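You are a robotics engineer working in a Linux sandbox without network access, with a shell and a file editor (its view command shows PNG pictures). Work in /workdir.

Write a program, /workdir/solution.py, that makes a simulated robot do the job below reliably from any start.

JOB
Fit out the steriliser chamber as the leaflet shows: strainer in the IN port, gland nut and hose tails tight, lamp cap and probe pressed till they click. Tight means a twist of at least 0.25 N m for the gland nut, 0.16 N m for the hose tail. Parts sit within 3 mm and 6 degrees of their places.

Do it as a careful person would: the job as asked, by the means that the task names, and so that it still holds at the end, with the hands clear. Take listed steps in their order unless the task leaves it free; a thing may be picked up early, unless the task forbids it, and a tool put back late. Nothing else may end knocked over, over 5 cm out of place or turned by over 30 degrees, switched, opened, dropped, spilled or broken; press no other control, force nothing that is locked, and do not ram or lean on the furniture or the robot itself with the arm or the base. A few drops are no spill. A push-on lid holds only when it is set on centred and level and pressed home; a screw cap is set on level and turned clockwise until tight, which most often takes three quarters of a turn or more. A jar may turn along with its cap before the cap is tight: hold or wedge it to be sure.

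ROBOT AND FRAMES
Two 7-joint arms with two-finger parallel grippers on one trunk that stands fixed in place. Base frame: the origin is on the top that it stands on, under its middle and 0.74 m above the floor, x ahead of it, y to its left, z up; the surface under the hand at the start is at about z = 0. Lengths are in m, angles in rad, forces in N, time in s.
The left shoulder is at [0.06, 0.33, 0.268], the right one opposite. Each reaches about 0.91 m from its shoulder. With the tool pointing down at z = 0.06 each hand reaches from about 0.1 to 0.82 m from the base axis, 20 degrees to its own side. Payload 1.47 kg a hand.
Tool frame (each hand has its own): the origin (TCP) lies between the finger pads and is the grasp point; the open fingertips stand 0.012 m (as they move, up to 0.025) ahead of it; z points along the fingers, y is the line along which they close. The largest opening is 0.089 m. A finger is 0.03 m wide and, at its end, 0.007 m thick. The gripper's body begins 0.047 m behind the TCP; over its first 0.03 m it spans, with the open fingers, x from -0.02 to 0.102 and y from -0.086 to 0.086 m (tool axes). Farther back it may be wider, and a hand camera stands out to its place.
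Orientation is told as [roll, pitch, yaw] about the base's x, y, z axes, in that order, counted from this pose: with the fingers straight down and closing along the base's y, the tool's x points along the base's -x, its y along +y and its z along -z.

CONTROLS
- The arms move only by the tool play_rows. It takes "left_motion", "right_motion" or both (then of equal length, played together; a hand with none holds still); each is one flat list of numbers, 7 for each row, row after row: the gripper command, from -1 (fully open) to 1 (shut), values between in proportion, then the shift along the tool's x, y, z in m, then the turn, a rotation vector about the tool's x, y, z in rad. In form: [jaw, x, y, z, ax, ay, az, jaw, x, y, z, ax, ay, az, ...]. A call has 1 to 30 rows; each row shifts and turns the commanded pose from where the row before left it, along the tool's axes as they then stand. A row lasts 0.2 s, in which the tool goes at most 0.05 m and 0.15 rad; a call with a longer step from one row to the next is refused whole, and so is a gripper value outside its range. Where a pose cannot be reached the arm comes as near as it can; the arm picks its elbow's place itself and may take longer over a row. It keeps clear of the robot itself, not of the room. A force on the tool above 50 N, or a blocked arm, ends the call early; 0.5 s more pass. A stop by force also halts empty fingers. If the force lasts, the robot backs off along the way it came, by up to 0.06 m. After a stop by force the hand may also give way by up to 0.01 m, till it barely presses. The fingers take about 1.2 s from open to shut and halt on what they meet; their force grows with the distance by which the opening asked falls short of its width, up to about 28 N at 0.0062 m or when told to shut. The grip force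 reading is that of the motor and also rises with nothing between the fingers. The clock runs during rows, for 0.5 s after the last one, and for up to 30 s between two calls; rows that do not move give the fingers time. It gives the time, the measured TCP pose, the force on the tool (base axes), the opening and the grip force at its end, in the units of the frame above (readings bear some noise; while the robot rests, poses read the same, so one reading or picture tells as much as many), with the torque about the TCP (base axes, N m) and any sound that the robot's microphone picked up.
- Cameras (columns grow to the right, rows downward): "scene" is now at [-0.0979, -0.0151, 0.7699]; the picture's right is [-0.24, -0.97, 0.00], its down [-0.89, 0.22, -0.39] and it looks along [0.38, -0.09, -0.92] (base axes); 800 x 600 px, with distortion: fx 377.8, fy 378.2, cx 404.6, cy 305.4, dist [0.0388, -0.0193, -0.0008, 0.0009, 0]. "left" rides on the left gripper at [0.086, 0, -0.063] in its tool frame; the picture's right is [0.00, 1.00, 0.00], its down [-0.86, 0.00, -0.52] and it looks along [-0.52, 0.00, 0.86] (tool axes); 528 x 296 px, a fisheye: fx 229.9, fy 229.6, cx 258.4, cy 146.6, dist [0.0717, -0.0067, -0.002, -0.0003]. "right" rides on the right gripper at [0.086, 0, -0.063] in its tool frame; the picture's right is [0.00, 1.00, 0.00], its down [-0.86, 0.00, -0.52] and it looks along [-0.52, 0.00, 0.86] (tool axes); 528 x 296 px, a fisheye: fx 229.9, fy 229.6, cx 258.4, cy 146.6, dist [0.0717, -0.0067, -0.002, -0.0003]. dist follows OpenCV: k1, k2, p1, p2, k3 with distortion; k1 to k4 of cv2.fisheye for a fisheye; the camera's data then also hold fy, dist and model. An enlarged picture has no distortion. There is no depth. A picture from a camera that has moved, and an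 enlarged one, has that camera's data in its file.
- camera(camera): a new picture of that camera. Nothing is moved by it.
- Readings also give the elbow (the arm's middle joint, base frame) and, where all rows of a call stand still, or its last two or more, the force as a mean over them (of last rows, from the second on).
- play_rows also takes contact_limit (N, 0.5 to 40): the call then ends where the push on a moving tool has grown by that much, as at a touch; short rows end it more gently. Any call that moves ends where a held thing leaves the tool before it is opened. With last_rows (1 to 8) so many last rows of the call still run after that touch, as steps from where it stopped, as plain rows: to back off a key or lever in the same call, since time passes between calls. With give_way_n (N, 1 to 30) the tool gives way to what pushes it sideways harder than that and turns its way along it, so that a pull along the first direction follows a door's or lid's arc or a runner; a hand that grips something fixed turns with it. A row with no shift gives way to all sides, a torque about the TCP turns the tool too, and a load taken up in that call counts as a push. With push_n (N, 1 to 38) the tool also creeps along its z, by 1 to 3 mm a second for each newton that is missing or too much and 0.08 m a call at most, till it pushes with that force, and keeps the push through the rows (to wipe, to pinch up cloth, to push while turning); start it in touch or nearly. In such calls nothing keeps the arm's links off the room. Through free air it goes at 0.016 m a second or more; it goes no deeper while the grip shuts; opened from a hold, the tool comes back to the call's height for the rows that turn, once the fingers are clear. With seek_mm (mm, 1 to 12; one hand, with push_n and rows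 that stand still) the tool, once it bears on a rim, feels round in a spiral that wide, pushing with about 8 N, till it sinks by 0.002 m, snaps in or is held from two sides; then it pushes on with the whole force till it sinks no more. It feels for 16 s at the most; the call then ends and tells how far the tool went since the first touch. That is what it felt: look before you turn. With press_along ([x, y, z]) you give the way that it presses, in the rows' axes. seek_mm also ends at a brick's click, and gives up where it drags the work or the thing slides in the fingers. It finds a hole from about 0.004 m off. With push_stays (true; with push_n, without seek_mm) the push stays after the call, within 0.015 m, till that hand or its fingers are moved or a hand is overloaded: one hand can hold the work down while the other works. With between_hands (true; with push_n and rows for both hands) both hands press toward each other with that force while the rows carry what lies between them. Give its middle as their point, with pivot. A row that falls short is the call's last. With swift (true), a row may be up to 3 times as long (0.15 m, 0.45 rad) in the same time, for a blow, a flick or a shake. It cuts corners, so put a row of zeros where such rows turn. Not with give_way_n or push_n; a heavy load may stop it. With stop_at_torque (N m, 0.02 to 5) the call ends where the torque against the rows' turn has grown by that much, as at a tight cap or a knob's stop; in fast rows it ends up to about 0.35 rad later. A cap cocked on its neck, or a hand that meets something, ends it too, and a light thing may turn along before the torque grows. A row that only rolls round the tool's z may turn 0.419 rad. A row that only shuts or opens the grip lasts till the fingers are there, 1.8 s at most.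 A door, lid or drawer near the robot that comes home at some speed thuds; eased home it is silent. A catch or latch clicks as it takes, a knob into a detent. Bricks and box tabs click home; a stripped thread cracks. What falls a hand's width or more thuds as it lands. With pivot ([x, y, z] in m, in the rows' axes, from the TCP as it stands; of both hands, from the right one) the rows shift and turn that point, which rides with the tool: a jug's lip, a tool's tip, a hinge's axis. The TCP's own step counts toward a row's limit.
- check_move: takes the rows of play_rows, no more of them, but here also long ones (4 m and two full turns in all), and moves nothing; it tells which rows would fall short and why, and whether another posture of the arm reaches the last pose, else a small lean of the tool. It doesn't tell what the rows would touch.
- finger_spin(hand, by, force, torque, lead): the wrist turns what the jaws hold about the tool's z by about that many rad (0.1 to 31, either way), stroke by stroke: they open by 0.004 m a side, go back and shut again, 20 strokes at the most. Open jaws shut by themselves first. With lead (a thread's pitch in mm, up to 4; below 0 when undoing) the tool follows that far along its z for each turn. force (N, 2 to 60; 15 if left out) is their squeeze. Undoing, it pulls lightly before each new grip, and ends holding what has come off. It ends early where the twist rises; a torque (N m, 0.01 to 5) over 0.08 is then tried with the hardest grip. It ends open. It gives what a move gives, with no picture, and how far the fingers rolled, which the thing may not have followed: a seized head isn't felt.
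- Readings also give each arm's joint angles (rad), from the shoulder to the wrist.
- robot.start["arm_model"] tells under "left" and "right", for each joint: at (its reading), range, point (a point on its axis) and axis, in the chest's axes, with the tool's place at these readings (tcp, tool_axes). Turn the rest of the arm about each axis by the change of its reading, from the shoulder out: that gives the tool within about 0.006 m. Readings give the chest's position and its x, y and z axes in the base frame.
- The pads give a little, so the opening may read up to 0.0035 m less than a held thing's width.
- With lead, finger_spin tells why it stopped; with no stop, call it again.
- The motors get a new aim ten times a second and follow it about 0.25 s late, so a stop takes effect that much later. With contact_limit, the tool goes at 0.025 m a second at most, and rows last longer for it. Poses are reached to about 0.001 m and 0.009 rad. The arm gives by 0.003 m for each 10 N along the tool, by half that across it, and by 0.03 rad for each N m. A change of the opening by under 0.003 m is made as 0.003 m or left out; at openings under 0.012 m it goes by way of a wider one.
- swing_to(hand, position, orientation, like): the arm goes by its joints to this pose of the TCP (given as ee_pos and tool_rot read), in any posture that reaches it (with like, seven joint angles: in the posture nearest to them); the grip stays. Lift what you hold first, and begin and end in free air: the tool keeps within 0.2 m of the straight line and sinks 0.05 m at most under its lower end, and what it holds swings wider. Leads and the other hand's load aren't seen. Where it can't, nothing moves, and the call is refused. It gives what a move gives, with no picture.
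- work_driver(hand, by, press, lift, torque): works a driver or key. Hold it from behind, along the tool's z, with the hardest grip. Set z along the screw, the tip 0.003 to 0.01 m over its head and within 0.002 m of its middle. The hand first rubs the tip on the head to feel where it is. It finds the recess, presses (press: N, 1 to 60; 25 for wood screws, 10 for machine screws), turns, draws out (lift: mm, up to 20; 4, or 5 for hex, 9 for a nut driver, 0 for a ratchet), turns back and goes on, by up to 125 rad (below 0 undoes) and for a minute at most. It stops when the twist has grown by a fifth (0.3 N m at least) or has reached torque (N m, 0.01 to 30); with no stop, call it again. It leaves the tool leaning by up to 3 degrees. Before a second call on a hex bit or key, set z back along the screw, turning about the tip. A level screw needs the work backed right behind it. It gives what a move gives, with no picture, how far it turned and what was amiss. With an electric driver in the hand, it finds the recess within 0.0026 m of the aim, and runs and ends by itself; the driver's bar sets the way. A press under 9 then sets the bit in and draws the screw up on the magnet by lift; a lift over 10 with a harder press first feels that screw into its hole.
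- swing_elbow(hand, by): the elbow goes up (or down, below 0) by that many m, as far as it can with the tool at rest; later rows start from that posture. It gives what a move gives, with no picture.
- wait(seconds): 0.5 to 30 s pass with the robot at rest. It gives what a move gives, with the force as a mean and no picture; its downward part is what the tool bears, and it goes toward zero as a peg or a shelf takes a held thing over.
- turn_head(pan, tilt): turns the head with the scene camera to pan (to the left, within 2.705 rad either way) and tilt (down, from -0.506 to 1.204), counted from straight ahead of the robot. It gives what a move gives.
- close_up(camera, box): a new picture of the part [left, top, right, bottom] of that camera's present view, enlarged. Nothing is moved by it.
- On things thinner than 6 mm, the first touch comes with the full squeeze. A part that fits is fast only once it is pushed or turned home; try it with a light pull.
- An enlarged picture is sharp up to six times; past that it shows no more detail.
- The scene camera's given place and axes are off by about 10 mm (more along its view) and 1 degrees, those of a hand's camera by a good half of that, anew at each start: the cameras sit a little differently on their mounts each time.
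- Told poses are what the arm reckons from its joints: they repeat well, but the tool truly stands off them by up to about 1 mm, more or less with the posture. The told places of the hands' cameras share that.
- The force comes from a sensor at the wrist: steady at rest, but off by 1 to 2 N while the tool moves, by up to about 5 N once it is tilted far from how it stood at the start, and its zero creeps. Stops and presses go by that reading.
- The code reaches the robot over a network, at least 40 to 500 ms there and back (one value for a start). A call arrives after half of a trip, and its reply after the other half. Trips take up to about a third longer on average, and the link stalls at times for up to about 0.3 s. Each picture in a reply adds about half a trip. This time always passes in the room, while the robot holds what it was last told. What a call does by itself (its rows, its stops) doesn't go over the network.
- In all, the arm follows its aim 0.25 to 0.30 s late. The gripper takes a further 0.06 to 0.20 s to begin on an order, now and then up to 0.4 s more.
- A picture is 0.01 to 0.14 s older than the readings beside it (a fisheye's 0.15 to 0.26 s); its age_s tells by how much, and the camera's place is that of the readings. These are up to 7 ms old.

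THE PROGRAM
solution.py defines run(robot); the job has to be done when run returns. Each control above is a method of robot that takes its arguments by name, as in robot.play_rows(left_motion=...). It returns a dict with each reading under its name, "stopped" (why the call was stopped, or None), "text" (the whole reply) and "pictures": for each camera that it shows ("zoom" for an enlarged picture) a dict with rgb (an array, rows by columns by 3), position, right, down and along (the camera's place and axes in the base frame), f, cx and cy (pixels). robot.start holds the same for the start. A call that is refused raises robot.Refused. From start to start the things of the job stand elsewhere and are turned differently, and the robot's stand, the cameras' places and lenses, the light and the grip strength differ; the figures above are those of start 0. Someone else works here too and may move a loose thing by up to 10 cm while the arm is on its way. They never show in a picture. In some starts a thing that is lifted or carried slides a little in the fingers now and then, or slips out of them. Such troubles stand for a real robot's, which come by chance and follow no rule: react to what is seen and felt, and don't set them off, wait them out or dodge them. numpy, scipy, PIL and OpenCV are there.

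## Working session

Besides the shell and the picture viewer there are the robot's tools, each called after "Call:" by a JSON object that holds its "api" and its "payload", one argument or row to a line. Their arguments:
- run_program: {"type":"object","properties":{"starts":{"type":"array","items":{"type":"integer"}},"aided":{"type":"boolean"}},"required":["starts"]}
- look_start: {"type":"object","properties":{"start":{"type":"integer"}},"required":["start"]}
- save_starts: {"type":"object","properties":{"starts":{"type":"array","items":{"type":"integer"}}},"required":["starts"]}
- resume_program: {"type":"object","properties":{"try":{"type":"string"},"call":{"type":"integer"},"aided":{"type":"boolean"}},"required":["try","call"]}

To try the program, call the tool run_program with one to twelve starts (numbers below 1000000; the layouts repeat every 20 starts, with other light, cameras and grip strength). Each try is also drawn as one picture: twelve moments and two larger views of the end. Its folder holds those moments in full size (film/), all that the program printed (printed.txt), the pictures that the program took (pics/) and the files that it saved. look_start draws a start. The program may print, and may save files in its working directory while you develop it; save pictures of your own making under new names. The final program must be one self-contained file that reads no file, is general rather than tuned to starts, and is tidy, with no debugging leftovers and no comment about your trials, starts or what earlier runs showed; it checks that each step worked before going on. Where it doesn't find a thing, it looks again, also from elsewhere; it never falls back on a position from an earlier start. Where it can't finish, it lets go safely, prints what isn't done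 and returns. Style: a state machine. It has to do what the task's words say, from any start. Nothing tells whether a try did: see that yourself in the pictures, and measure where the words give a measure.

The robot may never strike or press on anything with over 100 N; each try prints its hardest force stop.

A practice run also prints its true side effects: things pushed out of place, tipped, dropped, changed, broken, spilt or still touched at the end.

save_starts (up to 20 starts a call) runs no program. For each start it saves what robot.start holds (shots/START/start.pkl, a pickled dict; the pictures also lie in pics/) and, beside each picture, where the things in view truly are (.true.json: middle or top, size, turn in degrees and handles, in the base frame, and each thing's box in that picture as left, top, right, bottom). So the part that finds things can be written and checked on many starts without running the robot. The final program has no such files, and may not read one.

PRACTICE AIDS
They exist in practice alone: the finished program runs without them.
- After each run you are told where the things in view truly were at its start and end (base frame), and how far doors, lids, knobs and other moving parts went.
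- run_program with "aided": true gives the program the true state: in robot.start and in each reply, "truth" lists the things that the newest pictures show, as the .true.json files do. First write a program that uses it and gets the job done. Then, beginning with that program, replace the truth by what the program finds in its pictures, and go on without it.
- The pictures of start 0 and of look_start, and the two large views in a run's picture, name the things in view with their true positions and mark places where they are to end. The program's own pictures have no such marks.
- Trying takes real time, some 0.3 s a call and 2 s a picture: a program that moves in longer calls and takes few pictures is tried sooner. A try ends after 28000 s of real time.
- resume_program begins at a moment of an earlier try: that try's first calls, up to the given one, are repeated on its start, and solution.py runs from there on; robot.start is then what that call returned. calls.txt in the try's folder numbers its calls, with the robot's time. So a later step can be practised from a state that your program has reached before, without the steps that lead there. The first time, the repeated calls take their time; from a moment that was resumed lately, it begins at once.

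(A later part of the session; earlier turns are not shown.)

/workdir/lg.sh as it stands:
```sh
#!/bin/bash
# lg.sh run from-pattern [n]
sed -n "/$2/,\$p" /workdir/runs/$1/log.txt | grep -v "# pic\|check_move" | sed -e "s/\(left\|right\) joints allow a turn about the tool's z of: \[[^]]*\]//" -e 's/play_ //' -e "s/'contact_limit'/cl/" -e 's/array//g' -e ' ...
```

```bash
cd /workdir; sed -n 162,215p runs/028_start0/log.txt | sed -e "s/\(left\|right\) joints allow a turn about the tool's z of: \[[^]]*\]//" -e 's/play_ //' -e 's/array//g' -e 's/, /,/g' -e 's/  */ /g' -e 's/the torque against the turn grew by as much as was asked/TQ/' | cut -c1-250
```

```text
STATE insert nut call 136 time 270.9 real 721
 # 137 272.8 swing r p [403.7,-315.1,287.3] [-0.005,-0.012,-2.892] F [0.3,0.5,-0.4] T [-0.05,0.01,-0.01] w 0.0499 27.2 
 # 138 275.4 swing r p [320.8,-70.9,158.7] [0.0,-0.004,-1.573] F [0.3,0.2,-0.4] T [-0.01,0.04,-0.02] w 0.0499 27.4 
 # pic 36 call 140 nut:line_up>measure
MEASURE gland nut 0.56 mouth-nom [-0.1 -0.7 -0.4] foot-mouth [ 0.4 -1.1 15.2] axis [-0.001 0.003] est-true (([-0.3, 0.1,-0.2]),0)
 # 141 278.9 r (1,[0.4,-0.0,11.2],[0.0,-0.0,-0.0]) p [321.3,-69.2,147.7] [0.0,-0.004,-1.573] F [0.3,0.4,-0.2] T [-0.04,0.03,-0.02] w 0.0499 26.7 
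 # 142 282.5 r (15,[0.0,0.0,21.8],[0.0,0.0,0.0]) {'contact_limit': 4.0} p [320.1,-69.4,128.9] [-0.002,-0.004,-1.571] F [-0.2,0.3,0.4] T [-0.06,0.11,0.01] w 0.0499 26.7 | stopped in row 14 (right hand): TOUCH
INSERTED gland nut tight [ -0.3 0.3 103.1]
STATE screw nut call 142 time 282.5 real 758
 # 143 286.4 r (15,[-0.2,1.3,0.5],[0.0,0.0,1.5]) {'stop_at_torque': 0.12} p [321.2,-70.3,128.5] [0.0,-0.005,-3.072] F [-1.9,3.5,-2.0] T [-0.04,-0.02,0.02] w 0.0499 27.2 
 # 144 288.5 r (1,[0.0,0.0,0.0],[0.0,0.0,0.0]) p [321.2,-70.3,128.4] [0.0,-0.004,-3.073] F [0.1,0.5,0.1] T [-0.05,0.01,-0.01] w 0.0579 0.0 
 # 145 290.5 r (5,[-0.7,-0.6,-0.8],[-0.0,0.0,-1.5]) p [320.8,-70.5,129.6] [0.0,-0.003,-1.571] F [-0.1,0.5,-0.1] T [-0.02,-0.02,-0.01] w 0.0579 0.0 
 # 146 291.9 r (1,[0.0,0.0,0.0],[0.0,0.0,0.0]) p [320.0,-71.4,129.7] [-0.003,-0.003,-1.571] F [-2.5,0.5,1.2] T [-0.07,0.07,0.01] w 0.0499 25.8 
 # 147 298.7 r (30,[0.0,0.0,0.9],[0.0,0.0,2.9]) {'stop_at_torque': 0.12} p [319.7,-69.6,128.7] [0.0,0.0,1.813] F [-2.9,4.2,0.1] T [0.07,-0.03,0.04] w 0.0499 25.1 
 # 148 299.7 r (1,[0.0,0.0,0.0],[0.0,0.0,0.1]) {'stop_at_torque': 0.12} p [319.7,-69.6,128.6] [-0.002,-0.002,1.717] F [-2.2,4.0,-0.1] T [-0.05,-0.02,0.03] w 0.0499 24.8 
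 # 149 301.3 r (1,[0.0,0.0,0.0],[0.0,0.0,0.0]) p [319.8,-69.5,128.7] [-0.004,-0.002,1.715] F [0.2,0.5,0.0] T [-0.07,0.01,-0.01] w 0.0579 0.1 
 # 150 303.9 r (9,[0.0,0.0,0.0],[0.0,0.0,-3.0]) p [321.0,-70.7,129.8] [0.002,0.002,-1.565] F [-0.1,0.6,0.0] T [-0.09,-0.03,-0.01] w 0.0579 0.2 
 # 151 305.5 r (1,[0.0,0.0,0.0],[0.0,0.0,0.0]) p [320.0,-70.6,129.8] [-0.002,0.002,-1.567] F [-2.6,0.8,1.1] T [-0.12,0.08,0.0] w 0.0493 23.2 
 # 152 313.1 r (30,[0.0,0.0,0.9],[0.0,0.0,2.9]) {'stop_at_torque': 0.12} p [320.1,-70.3,129.1] [0.003,-0.003,1.815] F [-2.7,3.3,-0.1] T [0.04,-0.01,0.04] w 0.0493 23.2 
 # 153 314.1 r (1,[0.0,0.0,0.0],[0.0,0.0,0.1]) {'stop_at_torque': 0.12} p [320.0,-70.2,129.0] [0.002,0.0,1.719] F [-3.0,4.1,0.1] T [0.05,-0.02,0.03] w 0.0488 22.4 
 # 154 315.9 r (1,[0.0,0.0,0.0],[0.0,0.0,0.0]) p [320.1,-70.2,129.0] [0.002,0.0,1.717] F [-0.1,0.5,0.0] T [-0.06,-0.03,-0.01] w 0.0579 0.0 
 # 155 318.5 r (9,[0.0,0.0,0.0],[0.0,0.0,-3.0]) p [320.9,-71.1,130.0] [0.002,0.0,-1.566] F [0.2,0.7,0.0] T [-0.07,0.03,-0.01] w 0.0579 0.0 
 # 156 319.5 r (1,[0.2,-0.6,2.7],[0.0,-0.0,0.01]) p [319.8,-70.4,126.9] [0.0,-0.002,-1.569] F [0.0,0.6,0.0] T [-0.07,-0.01,-0.01] w 0.0579 0.1 
 # 157 320.9 r (1,[0.0,0.0,0.0],[0.0,0.0,0.0]) p [320.1,-70.0,127.3] [0.0,0.0,-1.569] F [0.2,0.7,0.7] T [-0.08,-0.01,0.0] w 0.0493 22.1 
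 # 158 330.1 r (30,[0.0,0.0,0.9],[0.0,0.0,2.9]) {'stop_at_torque': 0.12} p [320.1,-70.3,126.4] [0.002,0.0,1.81] F [1.4,1.7,0.1] T [-0.05,-0.03,-0.03] w 0.0493 22.0 
 # 159 331.8 r (1,[0.0,0.0,0.0],[0.0,0.0,0.1]) {'stop_at_torque': 0.12} p [320.1,-70.3,126.4] [0.001,0.0,1.714] F [1.6,2.0,-2.9] T [-0.02,-0.02,-0.01] w 0.0493 22.6 
 # 160 333.8 r (1,[0.0,0.0,0.0],[0.0,0.0,0.0]) p [320.1,-70.4,127.2] [0.001,0.0,1.714] F [0.3,0.7,0.0] T [-0.08,0.05,0.0] w 0.0584 0.0 
 # 161 336.6 r (9,[0.0,0.0,0.0],[0.0,0.0,-3.0]) p [320.0,-70.7,126.6] [-0.002,-0.003,-1.568] F [0.3,0.7,-0.1] T [-0.1,0.05,0.0] w 0.0584 0.0 
 # 162 338.2 r (1,[0.0,0.0,0.0],[0.0,0.0,0.0]) p [320.1,-70.7,126.8] [-0.002,-0.003,-1.569] F [1.0,0.8,0.4] T [-0.09,0.03,0.0] w 0.0499 24.7 
 # 163 347.8 r (30,[0.0,0.0,0.9],[0.0,0.0,2.9]) {'stop_at_torque': 0.12} p [319.8,-69.8,126.0] [0.0,-0.004,1.819] F [1.0,3.7,0.0] T [-0.1,0.04,0.04] w 0.0499 24.4 
 # 164 348.7 r (1,[0.0,0.0,0.0],[0.0,0.0,0.1]) {'stop_at_torque': 0.12} p [319.9,-69.7,125.9] [0.0,0.0,1.716] F [0.0,3.8,-0.2] T [-0.09,0.01,0.04] w 0.0499 24.3 
 # 165 350.1 r (1,[0.0,0.0,0.0],[0.0,0.0,0.0]) p [320.2,-70.8,127.0] [0.0,0.0,1.714] F [0.1,0.6,-0.2] T [-0.08,0.01,-0.01] w 0.0579 0.1 
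 # 166 352.7 r (9,[0.0,0.0,0.0],[0.0,0.0,-3.0]) p [319.9,-70.4,127.2] [0.002,-0.002,-1.564] F [0.4,0.6,0.0] T [-0.06,0.05,-0.01] w 0.0579 0.0 
 # 167 354.3 r (1,[0.0,0.0,0.0],[0.0,0.0,0.0]) p [320.2,-70.8,126.9] [0.002,-0.002,-1.567] F [0.7,0.3,0.1] T [-0.03,-0.01,-0.02] w 0.0496 24.6 
 # 168 363.1 r (30,[0.0,0.0,0.9],[0.0,0.0,2.9]) {'stop_at_torque': 0.12} p [320.0,-70.0,125.7] [0.005,-0.002,1.82] F [1.1,3.6,0.0] T [-0.09,0.04,0.04] w 0.0496 24.1 
 # 169 364.1 r (1,[0.0,0.0,0.0],[0.0,0.0,0.1]) {'stop_at_torque': 0.12} p [320.1,-70.0,125.7] [0.004,-0.003,1.722] F [0.8,4.2,-0.1] T [-0.04,0.03,0.03] w 0.0496 24.1 
 # 170 365.5 r (1,[0.0,0.0,0.0],[0.0,0.0,0.0]) p [320.0,-71.0,126.8] [0.004,-0.003,1.722] F [0.0,0.5,-0.1] T [-0.06,-0.01,-0.01] w 0.0589 0.0 
 # 171 368.2 r (9,[0.0,0.0,0.0],[0.0,0.0,-3.0]) p [319.9,-70.8,127.1] [-0.002,-0.001,-1.564] F [0.0,0.7,-0.2] T [-0.08,-0.02,0.0] w 0.0589 0.0 
 # 172 369.1 r (1,[-0.1,0.4,2.7],[-0.0,0.0,0.01]) p [319.6,-71.3,123.8] [-0.003,-0.004,-1.573] F [0.1,0.7,0.0] T [-0.08,0.01,0.0] w 0.0589 0.0 
 # 173 371.3 r (1,[0.0,0.0,0.0],[0.0,0.0,0.0]) p [319.9,-71.2,124.0] [-0.002,-0.002,-1.573] F [0.3,0.7,0.3] T [-0.09,0.01,0.0] w 0.0483 26.9 
 # 174 377.5 r (30,[0.0,0.0,0.8],[0.0,0.0,2.9]) {'stop_at_torque': 0.12} p [319.7,-70.1,123.2] [0.0,-0.003,2.389] F [-3.2,-0.7,1.8] T [0.07,-0.23,-0.32] w 0.0483 27.8 | stopped in row 26 (right hand): the torque grew by the amount asked; the commande
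 # 175 378.6 r (7,[1.0,-0.2,-0.4],[0.0,0.0,0.68]) {'stop_at_torque': 0.12} p [319.6,-70.0,123.0] [0.0,-0.003,2.38] F [-0.3,2.9,0.9] T [-0.71,0.58,-0.17] w 0.0483 27.7 | stopped in row 2 (right hand): the torque grew by the amount asked; the commanded
 # 176 379.6 r (7,[1.1,-0.2,-0.6],[0.0,0.0,0.67]) {'stop_at_torque': 0.12} p [319.6,-70.0,122.8] [0.002,-0.001,2.368] F [-0.7,0.6,-0.2] T [0.62,-0.52,-0.37] w 0.0483 27.2 | stopped in row 2 (right hand): the torque grew by the amount asked; the comma
 # 177 380.7 r (7,[1.1,-0.2,-0.8],[0.0,0.0,0.66]) {'stop_at_torque': 0.12} p [319.6,-69.9,122.7] [0.002,-0.002,2.361] F [-1.5,-0.9,0.0] T [0.46,-0.53,-0.43] w 0.0483 27.6 | stopped in row 2 (right hand): the torque grew by the amount asked; the comma
 # 178 381.8 r (7,[1.2,-0.2,-0.9],[0.0,0.0,0.65]) {'stop_at_torque': 0.12} p [319.6,-69.8,122.4] [0.003,0.0,2.344] F [1.6,2.6,-0.2] T [0.2,-0.14,-0.34] w 0.0483 27.8 | stopped in row 2 (right hand): the torque grew by the amount asked; the commanded 
 # 179 382.9 r (7,[1.3,-0.1,-1.2],[0.0,-0.0,0.63]) {'stop_at_torque': 0.12} p [319.5,-69.7,122.2] [0.004,0.002,2.332] F [1.8,3.3,0.1] T [-0.57,0.61,-0.26] w 0.0483 28.0 | stopped in row 2 (right hand): the torque grew by the amount asked; the command
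 # 180 384.0 r (7,[1.4,-0.2,-1.4],[0.0,-0.0,0.62]) {'stop_at_torque': 0.12} p [319.5,-69.6,122.1] [0.004,0.002,2.313] F [1.0,2.9,0.3] T [-0.55,0.58,-0.33] w 0.0483 27.3 | stopped in row 2 (right hand): the torque grew by the amount asked; the command
 # 181 385.1 r (7,[1.5,-0.1,-1.5],[0.0,-0.0,0.6]) {'stop_at_torque': 0.12} p [319.4,-69.5,121.9] [0.004,0.002,2.295] F [-2.0,0.6,3.2] T [-0.5,0.29,-0.5] w 0.0483 27.9 | stopped in row 2 (right hand): the torque grew by the amount asked; the commanded
 # 182 386.2 r (6,[1.6,-0.2,-1.7],[0.0,-0.0,0.58]) {'stop_at_torque': 0.12} p [319.2,-69.3,121.9] [0.005,0.004,2.276] F [-2.2,0.8,3.1] T [-0.44,0.31,-0.47] w 0.0483 27.6 | stopped in row 2 (right hand): the torque grew by the amount asked; the comman
 # 183 387.3 r (6,[1.9,-0.3,-1.7],[0.0,-0.01,0.56]) {'stop_at_torque': 0.12} p [319.5,-69.7,121.8] [0.004,0.003,2.256] F [1.8,1.7,-0.2] T [-0.25,0.27,-0.54] w 0.0483 28.1 | stopped in row 2 (right hand): the torque grew by the amount asked; the comma
 # 184 388.4 r (6,[1.4,-0.2,-1.8],[0.0,-0.0,0.54]) {'stop_at_torque': 0.12} p [319.2,-69.2,121.7] [0.005,0.003,2.239] F [-3.8,2.6,2.9] T [-0.44,0.3,-0.55] w 0.0483 27.4 | stopped in row 2 (right hand): the torque grew by the amount asked; the command
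 # 185 389.5 r (6,[2.0,-0.3,-1.9],[0.0,-0.0,0.53]) {'stop_at_torque': 0.12} p [319.1,-69.1,121.6] [0.005,0.002,2.232] F [-0.5,1.2,0.0] T [0.48,-0.57,-0.42] w 0.0483 27.3 | stopped in row 2 (right hand): the torque grew by the amount asked; the comman
 # 186 390.6 r (6,[2.1,-0.3,-2.0],[0.0,-0.0,0.52]) {'stop_at_torque': 0.12} p [319.1,-69.2,121.5] [0.004,0.002,2.227] F [-1.7,-0.8,3.9] T [-0.31,0.39,-0.26] w 0.0483 28.0 | stopped in row 2 (right hand): the torque grew by the amount asked; the comma
 # 187 391.7 r (6,[2.0,-0.4,-2.1],[0.0,-0.0,0.52]) {'stop_at_torque': 0.12} p [319.0,-69.0,121.4] [0.004,0.002,2.218] F [-2.6,-0.1,3.4] T [-0.21,0.22,-0.26] w 0.0483 27.5 | stopped in row 2 (right hand): the torque grew by the amount asked; the comma
```

```bash
cd /workdir; sed -n 449,505p runs/028_start0/log.txt | sed -e "s/\(left\|right\) joints allow a turn about the tool's z of: \[[^]]*\]//" -e 's/play_ //' -e 's/array//g' -e 's/, /,/g' -e 's/  */ /g' -e 's/the torque against the turn grew by as much as was asked/TQ/' | cut -c1-220
```

```text
STATE insert tail call 382 time 739.5 real 2118
 # 383 742.5 swing r p [468.6,-156.5,385.9] [0.0,0.006,2.608] F [0.4,0.7,0.0] T [-0.08,0.07,0.0] w 0.0317 27.3 
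 # 384 745.5 swing r p [320.9,9.3,107.8] [0.0,-0.004,-2.094] F [0.4,0.7,-0.1] T [-0.08,0.05,0.01] w 0.0317 27.4 
 # pic 67 call 386 tail:line_up>measure
MEASURE hose tail 0.38 mouth-nom [-0.5 -0.8 -0.2] foot-mouth [ 0.6 0.2 13.9] axis [0.002 0.004] est-true (([-1.3,-1.7,-0.3]),0)
 # 387 748.6 r (1,[-0.9,0.1,9.7],[-0.0,0.0,0.0]) p [320.1,8.5,98.5] [0.0,-0.004,-2.094] F [0.2,0.6,0.0] T [-0.07,0.02,0.0] w 0.0317 27.1 
 # 388 752.2 r (14,[-0.0,-0.0,20.2],[0.0,0.0,0.0]) {'contact_limit': 4.0} p [319.7,8.9,80.0] [0.0,-0.002,-2.094] F [0.0,0.4,0.5] T [-0.09,0.07,0.02] w 0.0317 26.6 | stopped in row 14 (right hand): TOUCH
INSERTED hose tail tight on IN [-0.5 -0.2 52. ]
STATE screw tail call 388 time 752.2 real 2160
 # 389 754.3 r (6,[-0.0,0.0,0.1],[-0.0,-0.0,0.5]) {'stop_at_torque': 0.12} p [319.5,9.1,79.9] [-0.001,-0.002,-2.597] F [-2.3,0.1,0.6] T [-0.06,0.1,0.04] w 0.0317 27.3 
 # 390 755.7 r (1,[0.0,0.0,0.0],[0.0,0.0,0.0]) p [320.4,9.1,80.0] [-0.001,-0.002,-2.599] F [0.4,0.8,0.1] T [-0.09,0.05,0.0] w 0.0408 0.0 
 # 391 757.7 r (6,[0.0,-0.1,0.5],[0.0,-0.0,-2.0]) p [320.4,9.1,80.0] [-0.001,-0.002,-0.592] F [0.6,0.6,0.0] T [-0.06,0.1,0.0] w 0.0408 0.0 
 # 392 759.3 r (1,[0.0,0.0,0.0],[0.0,0.0,0.0]) p [320.4,9.3,80.0] [0.0,-0.002,-0.595] F [1.0,1.2,0.0] T [-0.08,0.1,0.0] w 0.0307 24.0 
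 # 393 764.3 r (21,[0.0,0.0,0.5],[0.0,0.0,2.0]) {'stop_at_torque': 0.12} p [319.8,9.4,79.6] [0.001,-0.003,-2.601] F [-2.5,0.7,1.1] T [-0.11,0.05,0.03] w 0.0307 24.4 
 # 394 765.5 r (1,[0.0,0.0,0.0],[0.0,0.0,0.0]) p [320.4,9.2,79.8] [-0.002,0.002,-2.595] F [0.5,0.7,0.1] T [-0.08,0.06,-0.01] w 0.0403 0.0 
 # 395 767.6 r (6,[0.0,0.0,0.0],[0.0,0.0,-2.0]) p [320.3,9.3,79.7] [-0.002,0.005,-0.592] F [0.5,0.7,0.2] T [-0.1,0.06,-0.01] w 0.0403 0.1 
 # 396 769.2 r (1,[0.0,0.0,0.0],[0.0,0.0,0.0]) p [320.2,9.5,79.6] [-0.002,0.005,-0.592] F [1.4,1.8,0.3] T [-0.13,0.09,0.02] w 0.0312 23.3 
 # 397 774.2 r (21,[0.0,0.0,0.5],[0.0,0.0,2.0]) {'stop_at_torque': 0.12} p [319.8,9.4,79.2] [-0.007,0.0,-2.597] F [-1.6,1.2,0.2] T [-0.02,0.09,0.01] w 0.0312 23.4 
 # 398 775.6 r (1,[0.0,0.0,0.0],[0.0,0.0,0.0]) p [321.0,9.5,79.6] [-0.001,-0.002,-2.597] F [0.4,0.6,0.1] T [-0.08,0.05,0.01] w 0.0408 0.0 
 # 399 777.6 r (6,[0.0,0.0,0.0],[0.0,0.0,-2.0]) p [320.2,9.3,79.5] [0.0,-0.002,-0.594] F [0.6,0.9,0.1] T [-0.12,0.07,0.0] w 0.0408 0.1 
 # 400 779.0 r (1,[0.0,0.0,0.0],[0.0,0.0,0.0]) p [320.5,9.4,79.5] [0.0,-0.002,-0.597] F [1.1,1.6,0.2] T [-0.11,0.07,0.01] w 0.0317 26.1 
 # 401 784.0 r (21,[0.0,0.0,0.5],[0.0,0.0,2.0]) {'stop_at_torque': 0.12} p [319.6,9.3,79.2] [0.0,-0.004,-2.599] F [-2.0,1.6,0.2] T [-0.05,0.03,0.04] w 0.0317 26.1 
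 # 402 785.3 r (1,[0.0,0.0,0.0],[0.0,0.0,0.0]) p [320.7,9.3,79.9] [0.0,-0.004,-2.599] F [0.4,0.7,0.0] T [-0.09,0.05,0.0] w 0.04 0.2 
 # 403 787.5 r (6,[0.0,0.0,0.0],[0.0,0.0,-2.0]) p [320.0,9.2,79.5] [0.0,-0.003,-0.595] F [0.5,0.5,0.5] T [-0.05,0.07,0.0] w 0.04 0.0 
 # 404 789.1 r (1,[0.0,0.0,0.0],[0.0,0.0,0.0]) p [320.4,9.3,79.6] [0.002,-0.004,-0.599] F [1.1,1.9,0.7] T [-0.07,0.02,0.01] w 0.032 26.3 
 # 405 794.1 r (21,[0.0,0.0,0.5],[0.0,0.0,2.0]) {'stop_at_torque': 0.12} p [319.5,9.2,79.2] [0.0,-0.002,-2.601] F [-2.5,0.7,1.1] T [-0.1,0.05,0.02] w 0.032 25.5 
 # 406 795.2 r (1,[0.0,0.0,0.0],[0.0,0.0,0.0]) p [320.5,9.4,79.2] [0.0,-0.002,-2.601] F [0.2,0.8,0.4] T [-0.11,0.03,-0.01] w 0.04 0.0 
 # 407 797.2 r (6,[0.0,0.0,0.0],[0.0,0.0,-2.0]) p [320.2,9.4,79.3] [0.002,0.0,-0.599] F [0.5,0.6,0.1] T [-0.08,0.08,0.01] w 0.04 0.0 
 # 408 798.6 r (1,[0.0,0.0,0.0],[0.0,0.0,0.0]) p [320.4,9.3,79.5] [0.001,0.0,-0.6] F [0.8,1.0,0.3] T [-0.1,0.08,0.0] w 0.032 25.0 
 # 409 803.6 r (21,[0.0,0.0,0.0],[0.0,0.0,2.0]) {'stop_at_torque': 0.12} p [319.6,9.3,79.0] [0.002,-0.004,-2.599] F [-1.9,1.3,0.4] T [-0.06,0.05,0.04] w 0.032 24.7 
 # 410 804.8 r (1,[0.0,0.0,0.0],[0.0,0.0,0.0]) p [320.5,9.5,79.4] [0.002,-0.004,-2.599] F [0.4,0.5,-0.1] T [-0.04,0.04,0.01] w 0.04 0.1 
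 # 411 806.8 r (6,[0.0,0.0,0.0],[0.0,0.0,-2.0]) p [320.7,8.8,79.5] [0.002,0.0,-0.601] F [0.5,0.8,0.4] T [-0.1,0.07,-0.01] w 0.04 0.0 
 # 412 808.4 r (1,[0.0,0.0,0.0],[0.0,0.0,0.0]) p [320.5,9.1,79.7] [0.002,0.0,-0.597] F [0.7,1.5,0.3] T [-0.08,0.06,-0.01] w 0.0317 24.1 
 # 413 813.4 r (21,[0.0,0.0,0.0],[0.0,0.0,2.0]) {'stop_at_torque': 0.12} p [319.8,9.4,79.3] [-0.003,-0.003,-2.6] F [-2.3,0.6,1.0] T [-0.09,0.05,0.03] w 0.0312 24.4 
 # 414 814.8 r (1,[0.0,0.0,0.0],[0.0,0.0,0.0]) p [320.2,9.4,79.4] [0.002,0.004,-2.602] F [0.6,0.8,0.5] T [-0.11,0.08,-0.01] w 0.0397 0.0 
 # 415 816.8 r (6,[0.0,0.0,0.0],[0.0,0.0,-2.0]) p [320.6,9.4,79.5] [0.0,-0.002,-0.599] F [0.3,0.7,0.4] T [-0.09,0.03,0.0] w 0.0397 0.1 
 # 416 818.3 r (1,[0.0,0.0,0.0],[0.0,0.0,0.0]) p [320.2,9.4,79.5] [0.0,-0.002,-0.602] F [-0.1,0.2,0.6] T [-0.13,0.04,0.01] w 0.0307 23.7 
 # 417 823.3 r (21,[0.0,0.0,0.0],[0.0,0.0,2.0]) {'stop_at_torque': 0.12} p [320.0,9.6,78.9] [-0.002,-0.004,-2.602] F [-2.3,0.1,1.2] T [-0.06,0.04,0.04] w 0.0307 24.3 
 # 418 824.5 r (1,[0.0,0.0,0.0],[0.0,0.0,0.0]) p [320.3,9.2,79.4] [0.0,-0.004,-2.602] F [0.5,0.5,0.3] T [-0.05,0.06,0.0] w 0.0403 0.0 
 # 419 826.5 r (6,[0.0,0.0,0.0],[0.0,0.0,-2.0]) p [320.7,9.0,79.2] [0.0,-0.002,-0.602] F [0.4,0.8,0.2] T [-0.1,0.04,0.0] w 0.0403 0.0 
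 # 420 827.9 r (1,[0.0,0.0,0.0],[0.0,0.0,0.0]) p [320.7,9.2,79.2] [0.0,-0.002,-0.604] F [0.6,1.0,0.3] T [-0.07,0.04,0.01] w 0.0317 23.5 
 # 421 832.9 r (21,[0.0,0.0,0.0],[0.0,0.0,2.0]) {'stop_at_torque': 0.12} p [319.5,9.2,78.8] [-0.002,-0.004,-2.604] F [-2.0,1.6,0.2] T [-0.1,0.06,0.03] w 0.0317 23.0 
 # 422 834.3 r (1,[0.0,0.0,0.0],[0.0,0.0,0.0]) p [320.6,9.1,79.7] [-0.002,-0.004,-2.604] F [0.6,0.7,0.2] T [-0.08,0.09,0.01] w 0.0397 0.0 
 # 423 836.3 r (6,[0.0,0.0,0.0],[0.0,0.0,-2.0]) p [320.1,9.0,79.5] [0.0,-0.004,-0.599] F [0.2,0.6,0.3] T [-0.09,0.01,0.01] w 0.0397 0.0 
 # 424 837.6 r (1,[0.0,0.0,0.0],[0.0,0.0,0.0]) p [320.4,9.3,79.7] [0.0,-0.004,-0.6] F [0.8,1.5,0.5] T [-0.08,0.03,0.01] w 0.032 25.3 
 # 425 843.0 r (21,[0.0,0.0,0.0],[0.0,0.0,2.0]) {'stop_at_torque': 0.12} p [319.9,9.3,79.2] [0.0,-0.005,-2.602] F [-0.7,0.6,0.1] T [-0.04,0.02,-0.01] w 0.032 25.8 | stopped in row 21 (right hand): the torque grew by the 
 # 426 844.7 r (1,[0.0,0.0,0.0],[0.0,0.0,0.0]) p [319.9,9.3,79.1] [0.0,-0.005,-2.602] F [0.2,0.6,-0.1] T [-0.08,0.03,0.0] w 0.04 0.0 
 # 427 846.8 r (6,[-0.2,0.2,1.7],[-0.01,0.0,-2.01]) p [319.6,9.4,77.7] [0.0,-0.003,-0.594] F [0.2,0.5,0.0] T [-0.05,0.02,0.01] w 0.04 0.0 
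 # 428 848.2 r (1,[0.0,0.0,0.0],[0.0,0.0,0.0]) p [320.1,9.6,77.7] [-0.002,-0.004,-0.592] F [0.4,0.5,0.4] T [-0.08,0.06,0.01] w 0.032 25.4 
 # 429 849.4 r (21,[0.0,0.0,0.0],[0.0,0.0,2.0]) {'stop_at_torque': 0.12} p [320.1,9.6,77.7] [-0.002,-0.003,-0.656] F [0.0,0.7,0.4] T [-0.06,0.03,-0.17] w 0.032 26.3 | stopped in row 3 (right hand): the torque grew by the
 # 430 850.5 r (20,[-0.5,0.0,0.2],[0.0,0.0,1.94]) {'stop_at_torque': 0.12} p [320.1,9.6,77.7] [-0.002,-0.004,-0.681] F [0.0,0.9,0.3] T [-0.09,0.01,-0.17] w 0.032 26.0 | stopped in row 2 (right hand): the torque grew by t
 # 431 851.6 r (20,[-0.5,0.0,0.2],[0.0,0.0,1.91]) {'stop_at_torque': 0.12} p [320.1,9.6,77.7] [-0.002,-0.005,-0.712] F [0.2,0.7,0.2] T [-0.06,0.05,-0.18] w 0.032 25.5 | stopped in row 2 (right hand): the torque grew by t
 # 432 852.8 r (19,[-0.5,0.0,0.2],[0.0,0.01,1.88]) {'stop_at_torque': 0.12} p [320.1,9.6,77.7] [-0.002,-0.005,-0.74] F [0.4,0.6,0.1] T [-0.08,0.04,-0.06] w 0.032 25.5 | stopped in row 2 (right hand): the torque grew by t
 # 433 853.8 r (19,[-0.5,0.0,0.2],[0.0,0.01,1.86]) {'stop_at_torque': 0.12} p [320.1,9.6,77.7] [-0.002,-0.005,-0.754] F [0.4,0.7,0.5] T [-0.06,0.07,-0.21] w 0.032 25.3 | stopped in row 2 (right hand): the torque grew by 
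 # 434 855.0 r (19,[-0.5,0.0,0.2],[0.0,0.01,1.84]) {'stop_at_torque': 0.12} p [320.1,9.6,77.7] [-0.002,-0.005,-0.782] F [0.0,0.8,0.3] T [-0.08,0.02,-0.24] w 0.032 25.5 | stopped in row 2 (right hand): the torque grew by 
 # 435 856.1 r (19,[-0.5,0.0,0.2],[0.0,0.01,1.81]) {'stop_at_torque': 0.12} p [320.1,9.6,77.7] [0.0,-0.005,-0.798] F [0.2,0.8,0.3] T [-0.06,0.04,-0.25] w 0.032 25.5 | stopped in row 2 (right hand): the torque grew by the
 # 436 857.1 r (18,[-0.5,0.0,0.2],[0.0,0.0,1.8]) {'stop_at_torque': 0.12} p [320.1,9.6,77.7] [0.0,-0.005,-0.818] F [0.1,0.6,0.2] T [-0.05,0.04,-0.23] w 0.032 26.0 | stopped in row 2 (right hand): the torque grew by the a
```

```bash
cd /workdir; f() { sed -e "s/\(left\|right\) joints allow a turn about the tool's z of: \[[^]]*\]//" -e 's/play_ //' -e 's/array//g' -e 's/, /,/g' -e 's/  */ /g' -e "s/{'stop_at_torque': 0.12}/S/" -e 's/stopped in row \([0-9]*\).*/stop\1/' -e 's/ p \[[^]]*\]//' -e 's/ F \[[^]]*\]//' | cut -c1-150; }; sed -n 216,274p runs/028_start0/log.txt | f | awk 'NR%4==0 || NR>50'; echo; sed -n 506,600p runs/028_start0/log.txt | f | awk 'NR%4==0'
```

```text
 # 191 396.0 r (5,[2.4,-0.5,-2.4],[0.01,-0.0,0.49]) S [0.004,0.003,2.192] T [-0.1,0.0,-0.3] w 0.0483 28.1 | stop2
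 # 195 400.3 r (5,[2.7,-0.6,-2.8],[0.0,-0.0,0.46]) S [0.004,0.004,2.173] T [0.13,-0.39,-0.13] w 0.0488 28.0 | stop2
 # 199 404.4 r (5,[2.7,-0.5,-2.8],[0.0,-0.01,0.45]) S [0.004,0.005,2.166] T [-0.14,0.14,-0.26] w 0.0488 27.9 | stop2
 # 203 408.6 r (5,[2.6,-0.5,-3.0],[0.0,-0.01,0.45]) S [0.004,0.007,2.162] T [-0.14,0.12,-0.2] w 0.0488 27.6 | stop2
 # 207 412.8 r (5,[2.6,-0.5,-2.9],[-0.0,-0.01,0.45]) S [0.003,0.01,2.154] T [0.07,-0.34,-0.18] w 0.0488 28.0 | stop2
 # 211 417.0 r (5,[2.8,-0.6,-3.0],[-0.0,-0.01,0.44]) S [0.002,0.012,2.147] T [0.06,-0.15,-0.05] w 0.0488 27.8 | stop2
 # 215 421.2 r (5,[2.7,-0.6,-3.0],[-0.0,-0.01,0.43]) S [0.002,0.016,2.142] T [0.03,-0.18,-0.07] w 0.0488 27.9 | stop2
 # 219 425.5 r (5,[3.0,-0.6,-3.1],[-0.0,-0.02,0.42]) S [0.002,0.016,2.124] T [0.11,-0.15,-0.08] w 0.0493 28.0 | stop2
 # 223 429.7 r (5,[2.7,-0.6,-3.0],[-0.0,-0.02,0.4]) S [0.0,0.021,2.108] T [-0.05,-0.04,-0.26] w 0.0493 27.6 | stop2
 # 227 434.0 r (4,[2.2,-0.4,-3.2],[-0.0,-0.02,0.38]) S [0.002,0.021,2.079] T [0.1,-0.09,-0.02] w 0.0483 28.2 | stop2
 # 231 438.2 r (4,[2.3,-0.4,-3.4],[-0.0,-0.02,0.35]) S [0.002,0.024,2.065] T [-0.27,0.58,-0.15] w 0.0488 27.2 | stop2
 # 235 442.9 r (1,[0.0,0.0,0.0],[0.0,0.0,0.0]) [0.002,0.024,2.058] T [-0.08,-0.01,-0.01] w 0.0576 0.0 
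 # 238 448.3 r (30,[0.0,0.0,0.0],[0.0,0.0,2.9]) S [0.002,0.003,-1.58] T [-0.02,-0.31,-0.28] w 0.0483 27.4 | stop2
 # 239 449.4 r (30,[0.2,0.5,-0.6],[-0.0,-0.0,2.99]) S [0.002,0.005,-1.588] T [0.03,0.7,-0.1] w 0.0483 27.3 | stop2
 # 240 450.5 r (30,[0.2,0.6,-0.6],[-0.01,-0.0,2.98]) S [0.002,0.005,-1.595] T [-0.27,-0.5,-0.41] w 0.0483 27.4 | stop2
 # 241 451.5 r (30,[0.1,0.7,-0.6],[-0.01,-0.0,2.98]) S [0.0,0.005,-1.599] T [0.02,0.15,0.05] w 0.0483 27.3 | stop2
 # 242 452.6 r (30,[0.1,0.7,-0.6],[-0.01,-0.0,2.97]) S [0.0,0.007,-1.6] T [0.05,0.02,0.08] w 0.0483 28.0 | stop2
 # 243 453.6 r (1,[-1.2,0.4,-0.3],[-0.0,-0.01,0.06]) [0.002,-0.002,-1.63] T [-0.1,0.13,0.85] w 0.0488 27.8 
 # 244 454.8 r (1,[0.0,0.0,0.0],[0.0,0.0,0.0]) [0.002,0.0,-1.66] T [-0.08,0.06,-0.02] w 0.0579 0.2 
SCREWED gland nut tight [19.56 0.86 0. 3. ]
STATE check nut call 244 time 454.8 real 1404

 # 440 861.5 r (18,[-0.5,0.1,-0.0],[0.0,0.0,1.72]) S [0.0,-0.005,-0.894] T [-0.09,0.03,-0.22] w 0.032 25.7 | stop2
 # 444 866.0 r (17,[-0.9,0.7,-0.0],[0.0,0.01,1.63]) S [-0.002,-0.007,-0.998] T [-0.09,0.03,-0.25] w 0.0307 23.5 | stop2
 # 448 870.5 r (16,[-0.9,0.7,-0.1],[0.01,0.01,1.53]) S [0.0,-0.007,-1.077] T [-0.09,0.03,-0.14] w 0.0307 23.4 | stop2
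 # 452 874.8 r (15,[-1.1,0.8,-0.1],[0.0,0.01,1.46]) S [-0.002,-0.007,-1.152] T [-0.02,0.07,-0.17] w 0.0307 23.9 | stop2
 # 456 879.1 r (15,[-1.5,0.9,-0.1],[0.0,0.01,1.41]) S [-0.005,-0.007,-1.194] T [-0.04,0.1,-0.1] w 0.0312 23.9 | stop2
 # 460 883.4 r (14,[-1.8,1.1,-0.2],[-0.0,0.01,1.37]) S [-0.005,-0.005,-1.243] T [-0.06,0.06,-0.13] w 0.0317 24.8 | stop2
 # 464 887.8 r (13,[-2.1,1.2,-0.4],[-0.0,0.01,1.3]) S [-0.005,-0.006,-1.321] T [-0.06,0.04,-0.25] w 0.032 25.7 | stop2
 # 468 892.3 r (13,[-2.4,1.2,-0.3],[0.0,0.01,1.21]) S [-0.005,-0.005,-1.402] T [-0.04,0.04,-0.24] w 0.032 25.2 | stop2
 # 472 896.7 r (12,[-2.8,1.4,-0.2],[0.0,0.01,1.13]) S [-0.002,-0.005,-1.484] T [-0.07,-0.02,-0.21] w 0.0312 23.3 | stop2
 # 476 901.1 r (11,[-2.9,1.4,-0.3],[0.0,0.01,1.03]) S [-0.002,-0.005,-1.587] T [-0.06,0.03,-0.23] w 0.0312 23.6 | stop2
 # 480 905.5 r (10,[-3.2,1.5,-0.5],[0.0,0.0,0.95]) S [0.0,-0.003,-1.66] T [-0.08,0.06,-0.25] w 0.0307 23.6 | stop2
 # 484 909.9 r (9,[-3.5,1.6,-0.6],[0.0,0.0,0.9]) S [0.0,-0.003,-1.714] T [-0.08,0.01,-0.1] w 0.0312 23.3 | stop2
 # 488 914.2 r (9,[-3.4,1.5,-0.6],[0.0,0.0,0.86]) S [-0.002,-0.003,-1.747] T [-0.08,0.06,-0.03] w 0.0312 24.9 | stop2
 # 492 918.5 r (9,[-3.3,1.4,-0.7],[-0.0,0.0,0.81]) S [-0.002,-0.004,-1.807] T [-0.06,0.07,-0.17] w 0.0317 24.4 | stop2
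 # 496 923.0 r (8,[-3.7,1.5,-0.5],[0.0,0.0,0.71]) S [0.0,0.0,-1.906] T [-0.06,0.01,-0.22] w 0.032 26.3 | stop2
 # 500 927.4 r (7,[-3.6,1.3,-0.4],[0.0,-0.0,0.63]) S [0.002,0.0,-2.0] T [-0.05,0.04,-0.21] w 0.0307 23.6 | stop2
 # 504 931.8 r (6,[-2.6,1.2,-0.4],[0.0,-0.0,0.53]) S [0.007,0.002,-2.087] T [-0.09,0.02,-0.24] w 0.0307 23.4 | stop2
 # 508 936.3 r (5,[-2.7,1.2,-0.4],[0.01,-0.01,0.44]) S [0.007,0.005,-2.18] T [0.0,0.05,-0.2] w 0.0307 23.9 | stop2
 # 512 940.7 r (4,[-2.6,1.0,-0.4],[0.0,-0.01,0.37]) S [0.005,0.008,-2.231] T [-0.08,0.04,-0.11] w 0.0312 23.5 | stop2
 # 516 945.1 r (4,[-2.5,1.0,-0.4],[0.0,-0.01,0.33]) S [0.005,0.009,-2.283] T [-0.09,0.02,-0.13] w 0.0317 24.1 | stop2
 # 520 949.5 r (3,[-2.4,0.8,-0.3],[0.0,-0.01,0.25]) S [0.005,0.009,-2.368] T [-0.09,0.13,-0.24] w 0.032 25.9 | stop2
 # 524 953.9 r (2,[-1.5,0.6,-0.4],[0.0,-0.01,0.18]) S [0.0,0.007,-2.433] T [-0.06,0.03,-0.25] w 0.032 25.9 | stop2
 # 528 958.6 r (1,[-1.2,0.6,-0.4],[-0.0,-0.0,0.1]) S [-0.004,0.003,-2.564] T [-0.09,0.11,-0.16] w 0.0307 23.6 | stop1
```

```bash
cd /workdir; ./lg.sh 028_start0 "STATE insert cap" 18 260; grep -h -i "heard\|snap\|click" runs/*/log.txt | grep "^  #" | sed -e 's/.*F \[/F [/' | cut -c1-220 | head; grep -rn "heard" dev/*.py | head -5; grep -l "snap" runs/*/printed.txt runs/*/calls.txt 2>/dev/null | head
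```

```text
STATE insert cap call 280 time 528.8 real 1580
 # 281 531.5 swing r p [320.3,-70.2,227.8] [0.0,0.002,2.349] F [0.1,0.5,0.1] T [-0.06,0.02,-0.01] w 0.0275 27.1 
 # 283 533.7 r (2,[0.0,0.0,40.0],[0.0,0.0,0.0]) p [320.5,-69.9,187.5] [0.0,0.002,2.349] F [0.2,0.8,-0.1] T [-0.12,0.04,-0.01] w 0.0275 26.6 
MEASURE lamp cap 0.59 mouth-nom [-0.1 -0.6 0. ] foot-mouth [-0.6 1.5 13.7] axis [ 0.015 -0.015] est-true (([-0.1,-0.5,-0.8]),0)
 # 286 536.6 r (1,[0.8,0.5,-0.1],[0.0,0.02,0.0]) p [320.8,-70.5,188.7] [-0.002,0.021,2.354] F [0.1,0.5,0.2] T [-0.07,0.03,-0.01] w 0.0275 27.4 
MEASURE lamp cap 0.6 mouth-nom [-0. -0.8 0. ] foot-mouth [-0.1 0.7 14.6] axis [ 0.003 -0.003] est-true (([-0.6,-0.3, 0.1]),1)
 # 289 539.6 r (1,[-0.0,0.0,9.9],[0.0,0.0,0.0]) p [320.6,-71.0,177.8] [0.0,0.021,2.354] F [0.0,0.5,-0.2] T [-0.05,0.01,-0.01] w 0.0275 27.2 
 # 290 542.8 r (12,[-0.4,0.0,16.9],[0.0,0.0,0.0]) {cl: 4.0} p [320.9,-71.3,161.5] [0.0,0.021,2.354] F [0.5,0.6,0.1] T [-0.08,0.08,0.01] w 0.0275 26.9 
 # 291 545.4 r (8,[-0.3,0.0,10.6],[0.0,0.0,0.0]) {cl: 5} p [320.6,-70.7,153.2] [0.0,0.021,2.354] F [-0.7,0.8,0.9] T [-0.09,0.08,-0.01] w 0.0275 26.7 | stopped in row 8 (right hand): TOUCH
INSERTED lamp cap clicked on [ -0.3 0.6 120.3]
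 # 292 547.1 r (1,[0.0,0.0,0.0],[0.0,0.0,0.0]) p [320.7,-71.6,152.9] [0.0,0.021,2.354] F [0.4,0.8,0.2] T [-0.1,0.06,0.0] w 0.0355 0.0 
STATE check cap call 292 time 547.1 real 1645
 # 293 548.9 r (5,[1.3,-0.0,-50.8],[0.0,0.0,0.0]) p [321.2,-71.7,204.1] [-0.002,0.021,2.354] F [0.2,0.6,-0.1] T [-0.07,0.03,-0.01] w 0.0355 0.1 
INSPECT lamp cap 0.7 (([-0.7,-0.6, 2. ]),([ 0.,101.])) true ([0.32,-0.07,0.136],np.float64(2.5),0)
STATE choose strainer call 295 time 550.2 real 1654
PLAN inlet strainer right tilt -0.5 cost 1.3 fits False take [97.8 19.4 46.7] put [164.7 21.3 46.7]
STATE take strainer call 295 time 550.2 real 1656
 # 296 554.5 r (1,[0.0,0.0,0.0],[0.0,0.0,0.0]) p [321.2,-71.7,203.7] [0.0,0.021,2.354] F [0.0,0.5,0.0] T [-0.06,-0.01,-0.01] w 0.0317 0.1 
F [0.9, -0.5, -0.1] T [0.07, 0.12, 0.0] w 0.0 22.7 left joints allow a turn about the tool's z of: [4.014, -1.92] | heard: snap
F [-8.5, -9.9, 27.0] T [-0.34, 0.31, 0.03] w 0.0 21.7 right joints allow a turn about the tool's z of: [2.443, -3.491] | heard: snap
F [-0.2, -0.2, 0.9] T [0.02, -0.02, -0.01] w 0.0436 0.0 right joints allow a turn about the tool's z of: [2.967, -5.585] | heard: thud | stopped in row 4 (right hand): the held thing left the tool; the commanded pose is 
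F [-9.7, -6.4, 27.6] T [-0.24, 0.27, 0.01] w 0.0 21.7 right joints allow a turn about the tool's z of: [2.094, -5.76] | heard: snap
F [-2.6, 10.2, 20.1] T [0.31, 0.2, 0.01] w 0.0 21.6 left joints allow a turn about the tool's z of: [4.363, -2.269] | heard: snap
F [-10.5, -10.1, 27.9] T [-0.34, 0.28, 0.01] w 0.0 21.7 right joints allow a turn about the tool's z of: [4.363, -2.618] | heard: snap
F [-0.5, 0.5, 0.3] T [-0.08, -0.07, -0.01] w 0.0603 0.0 left joints allow a turn about the tool's z of: [6.109, -2.094] | heard: thud
```

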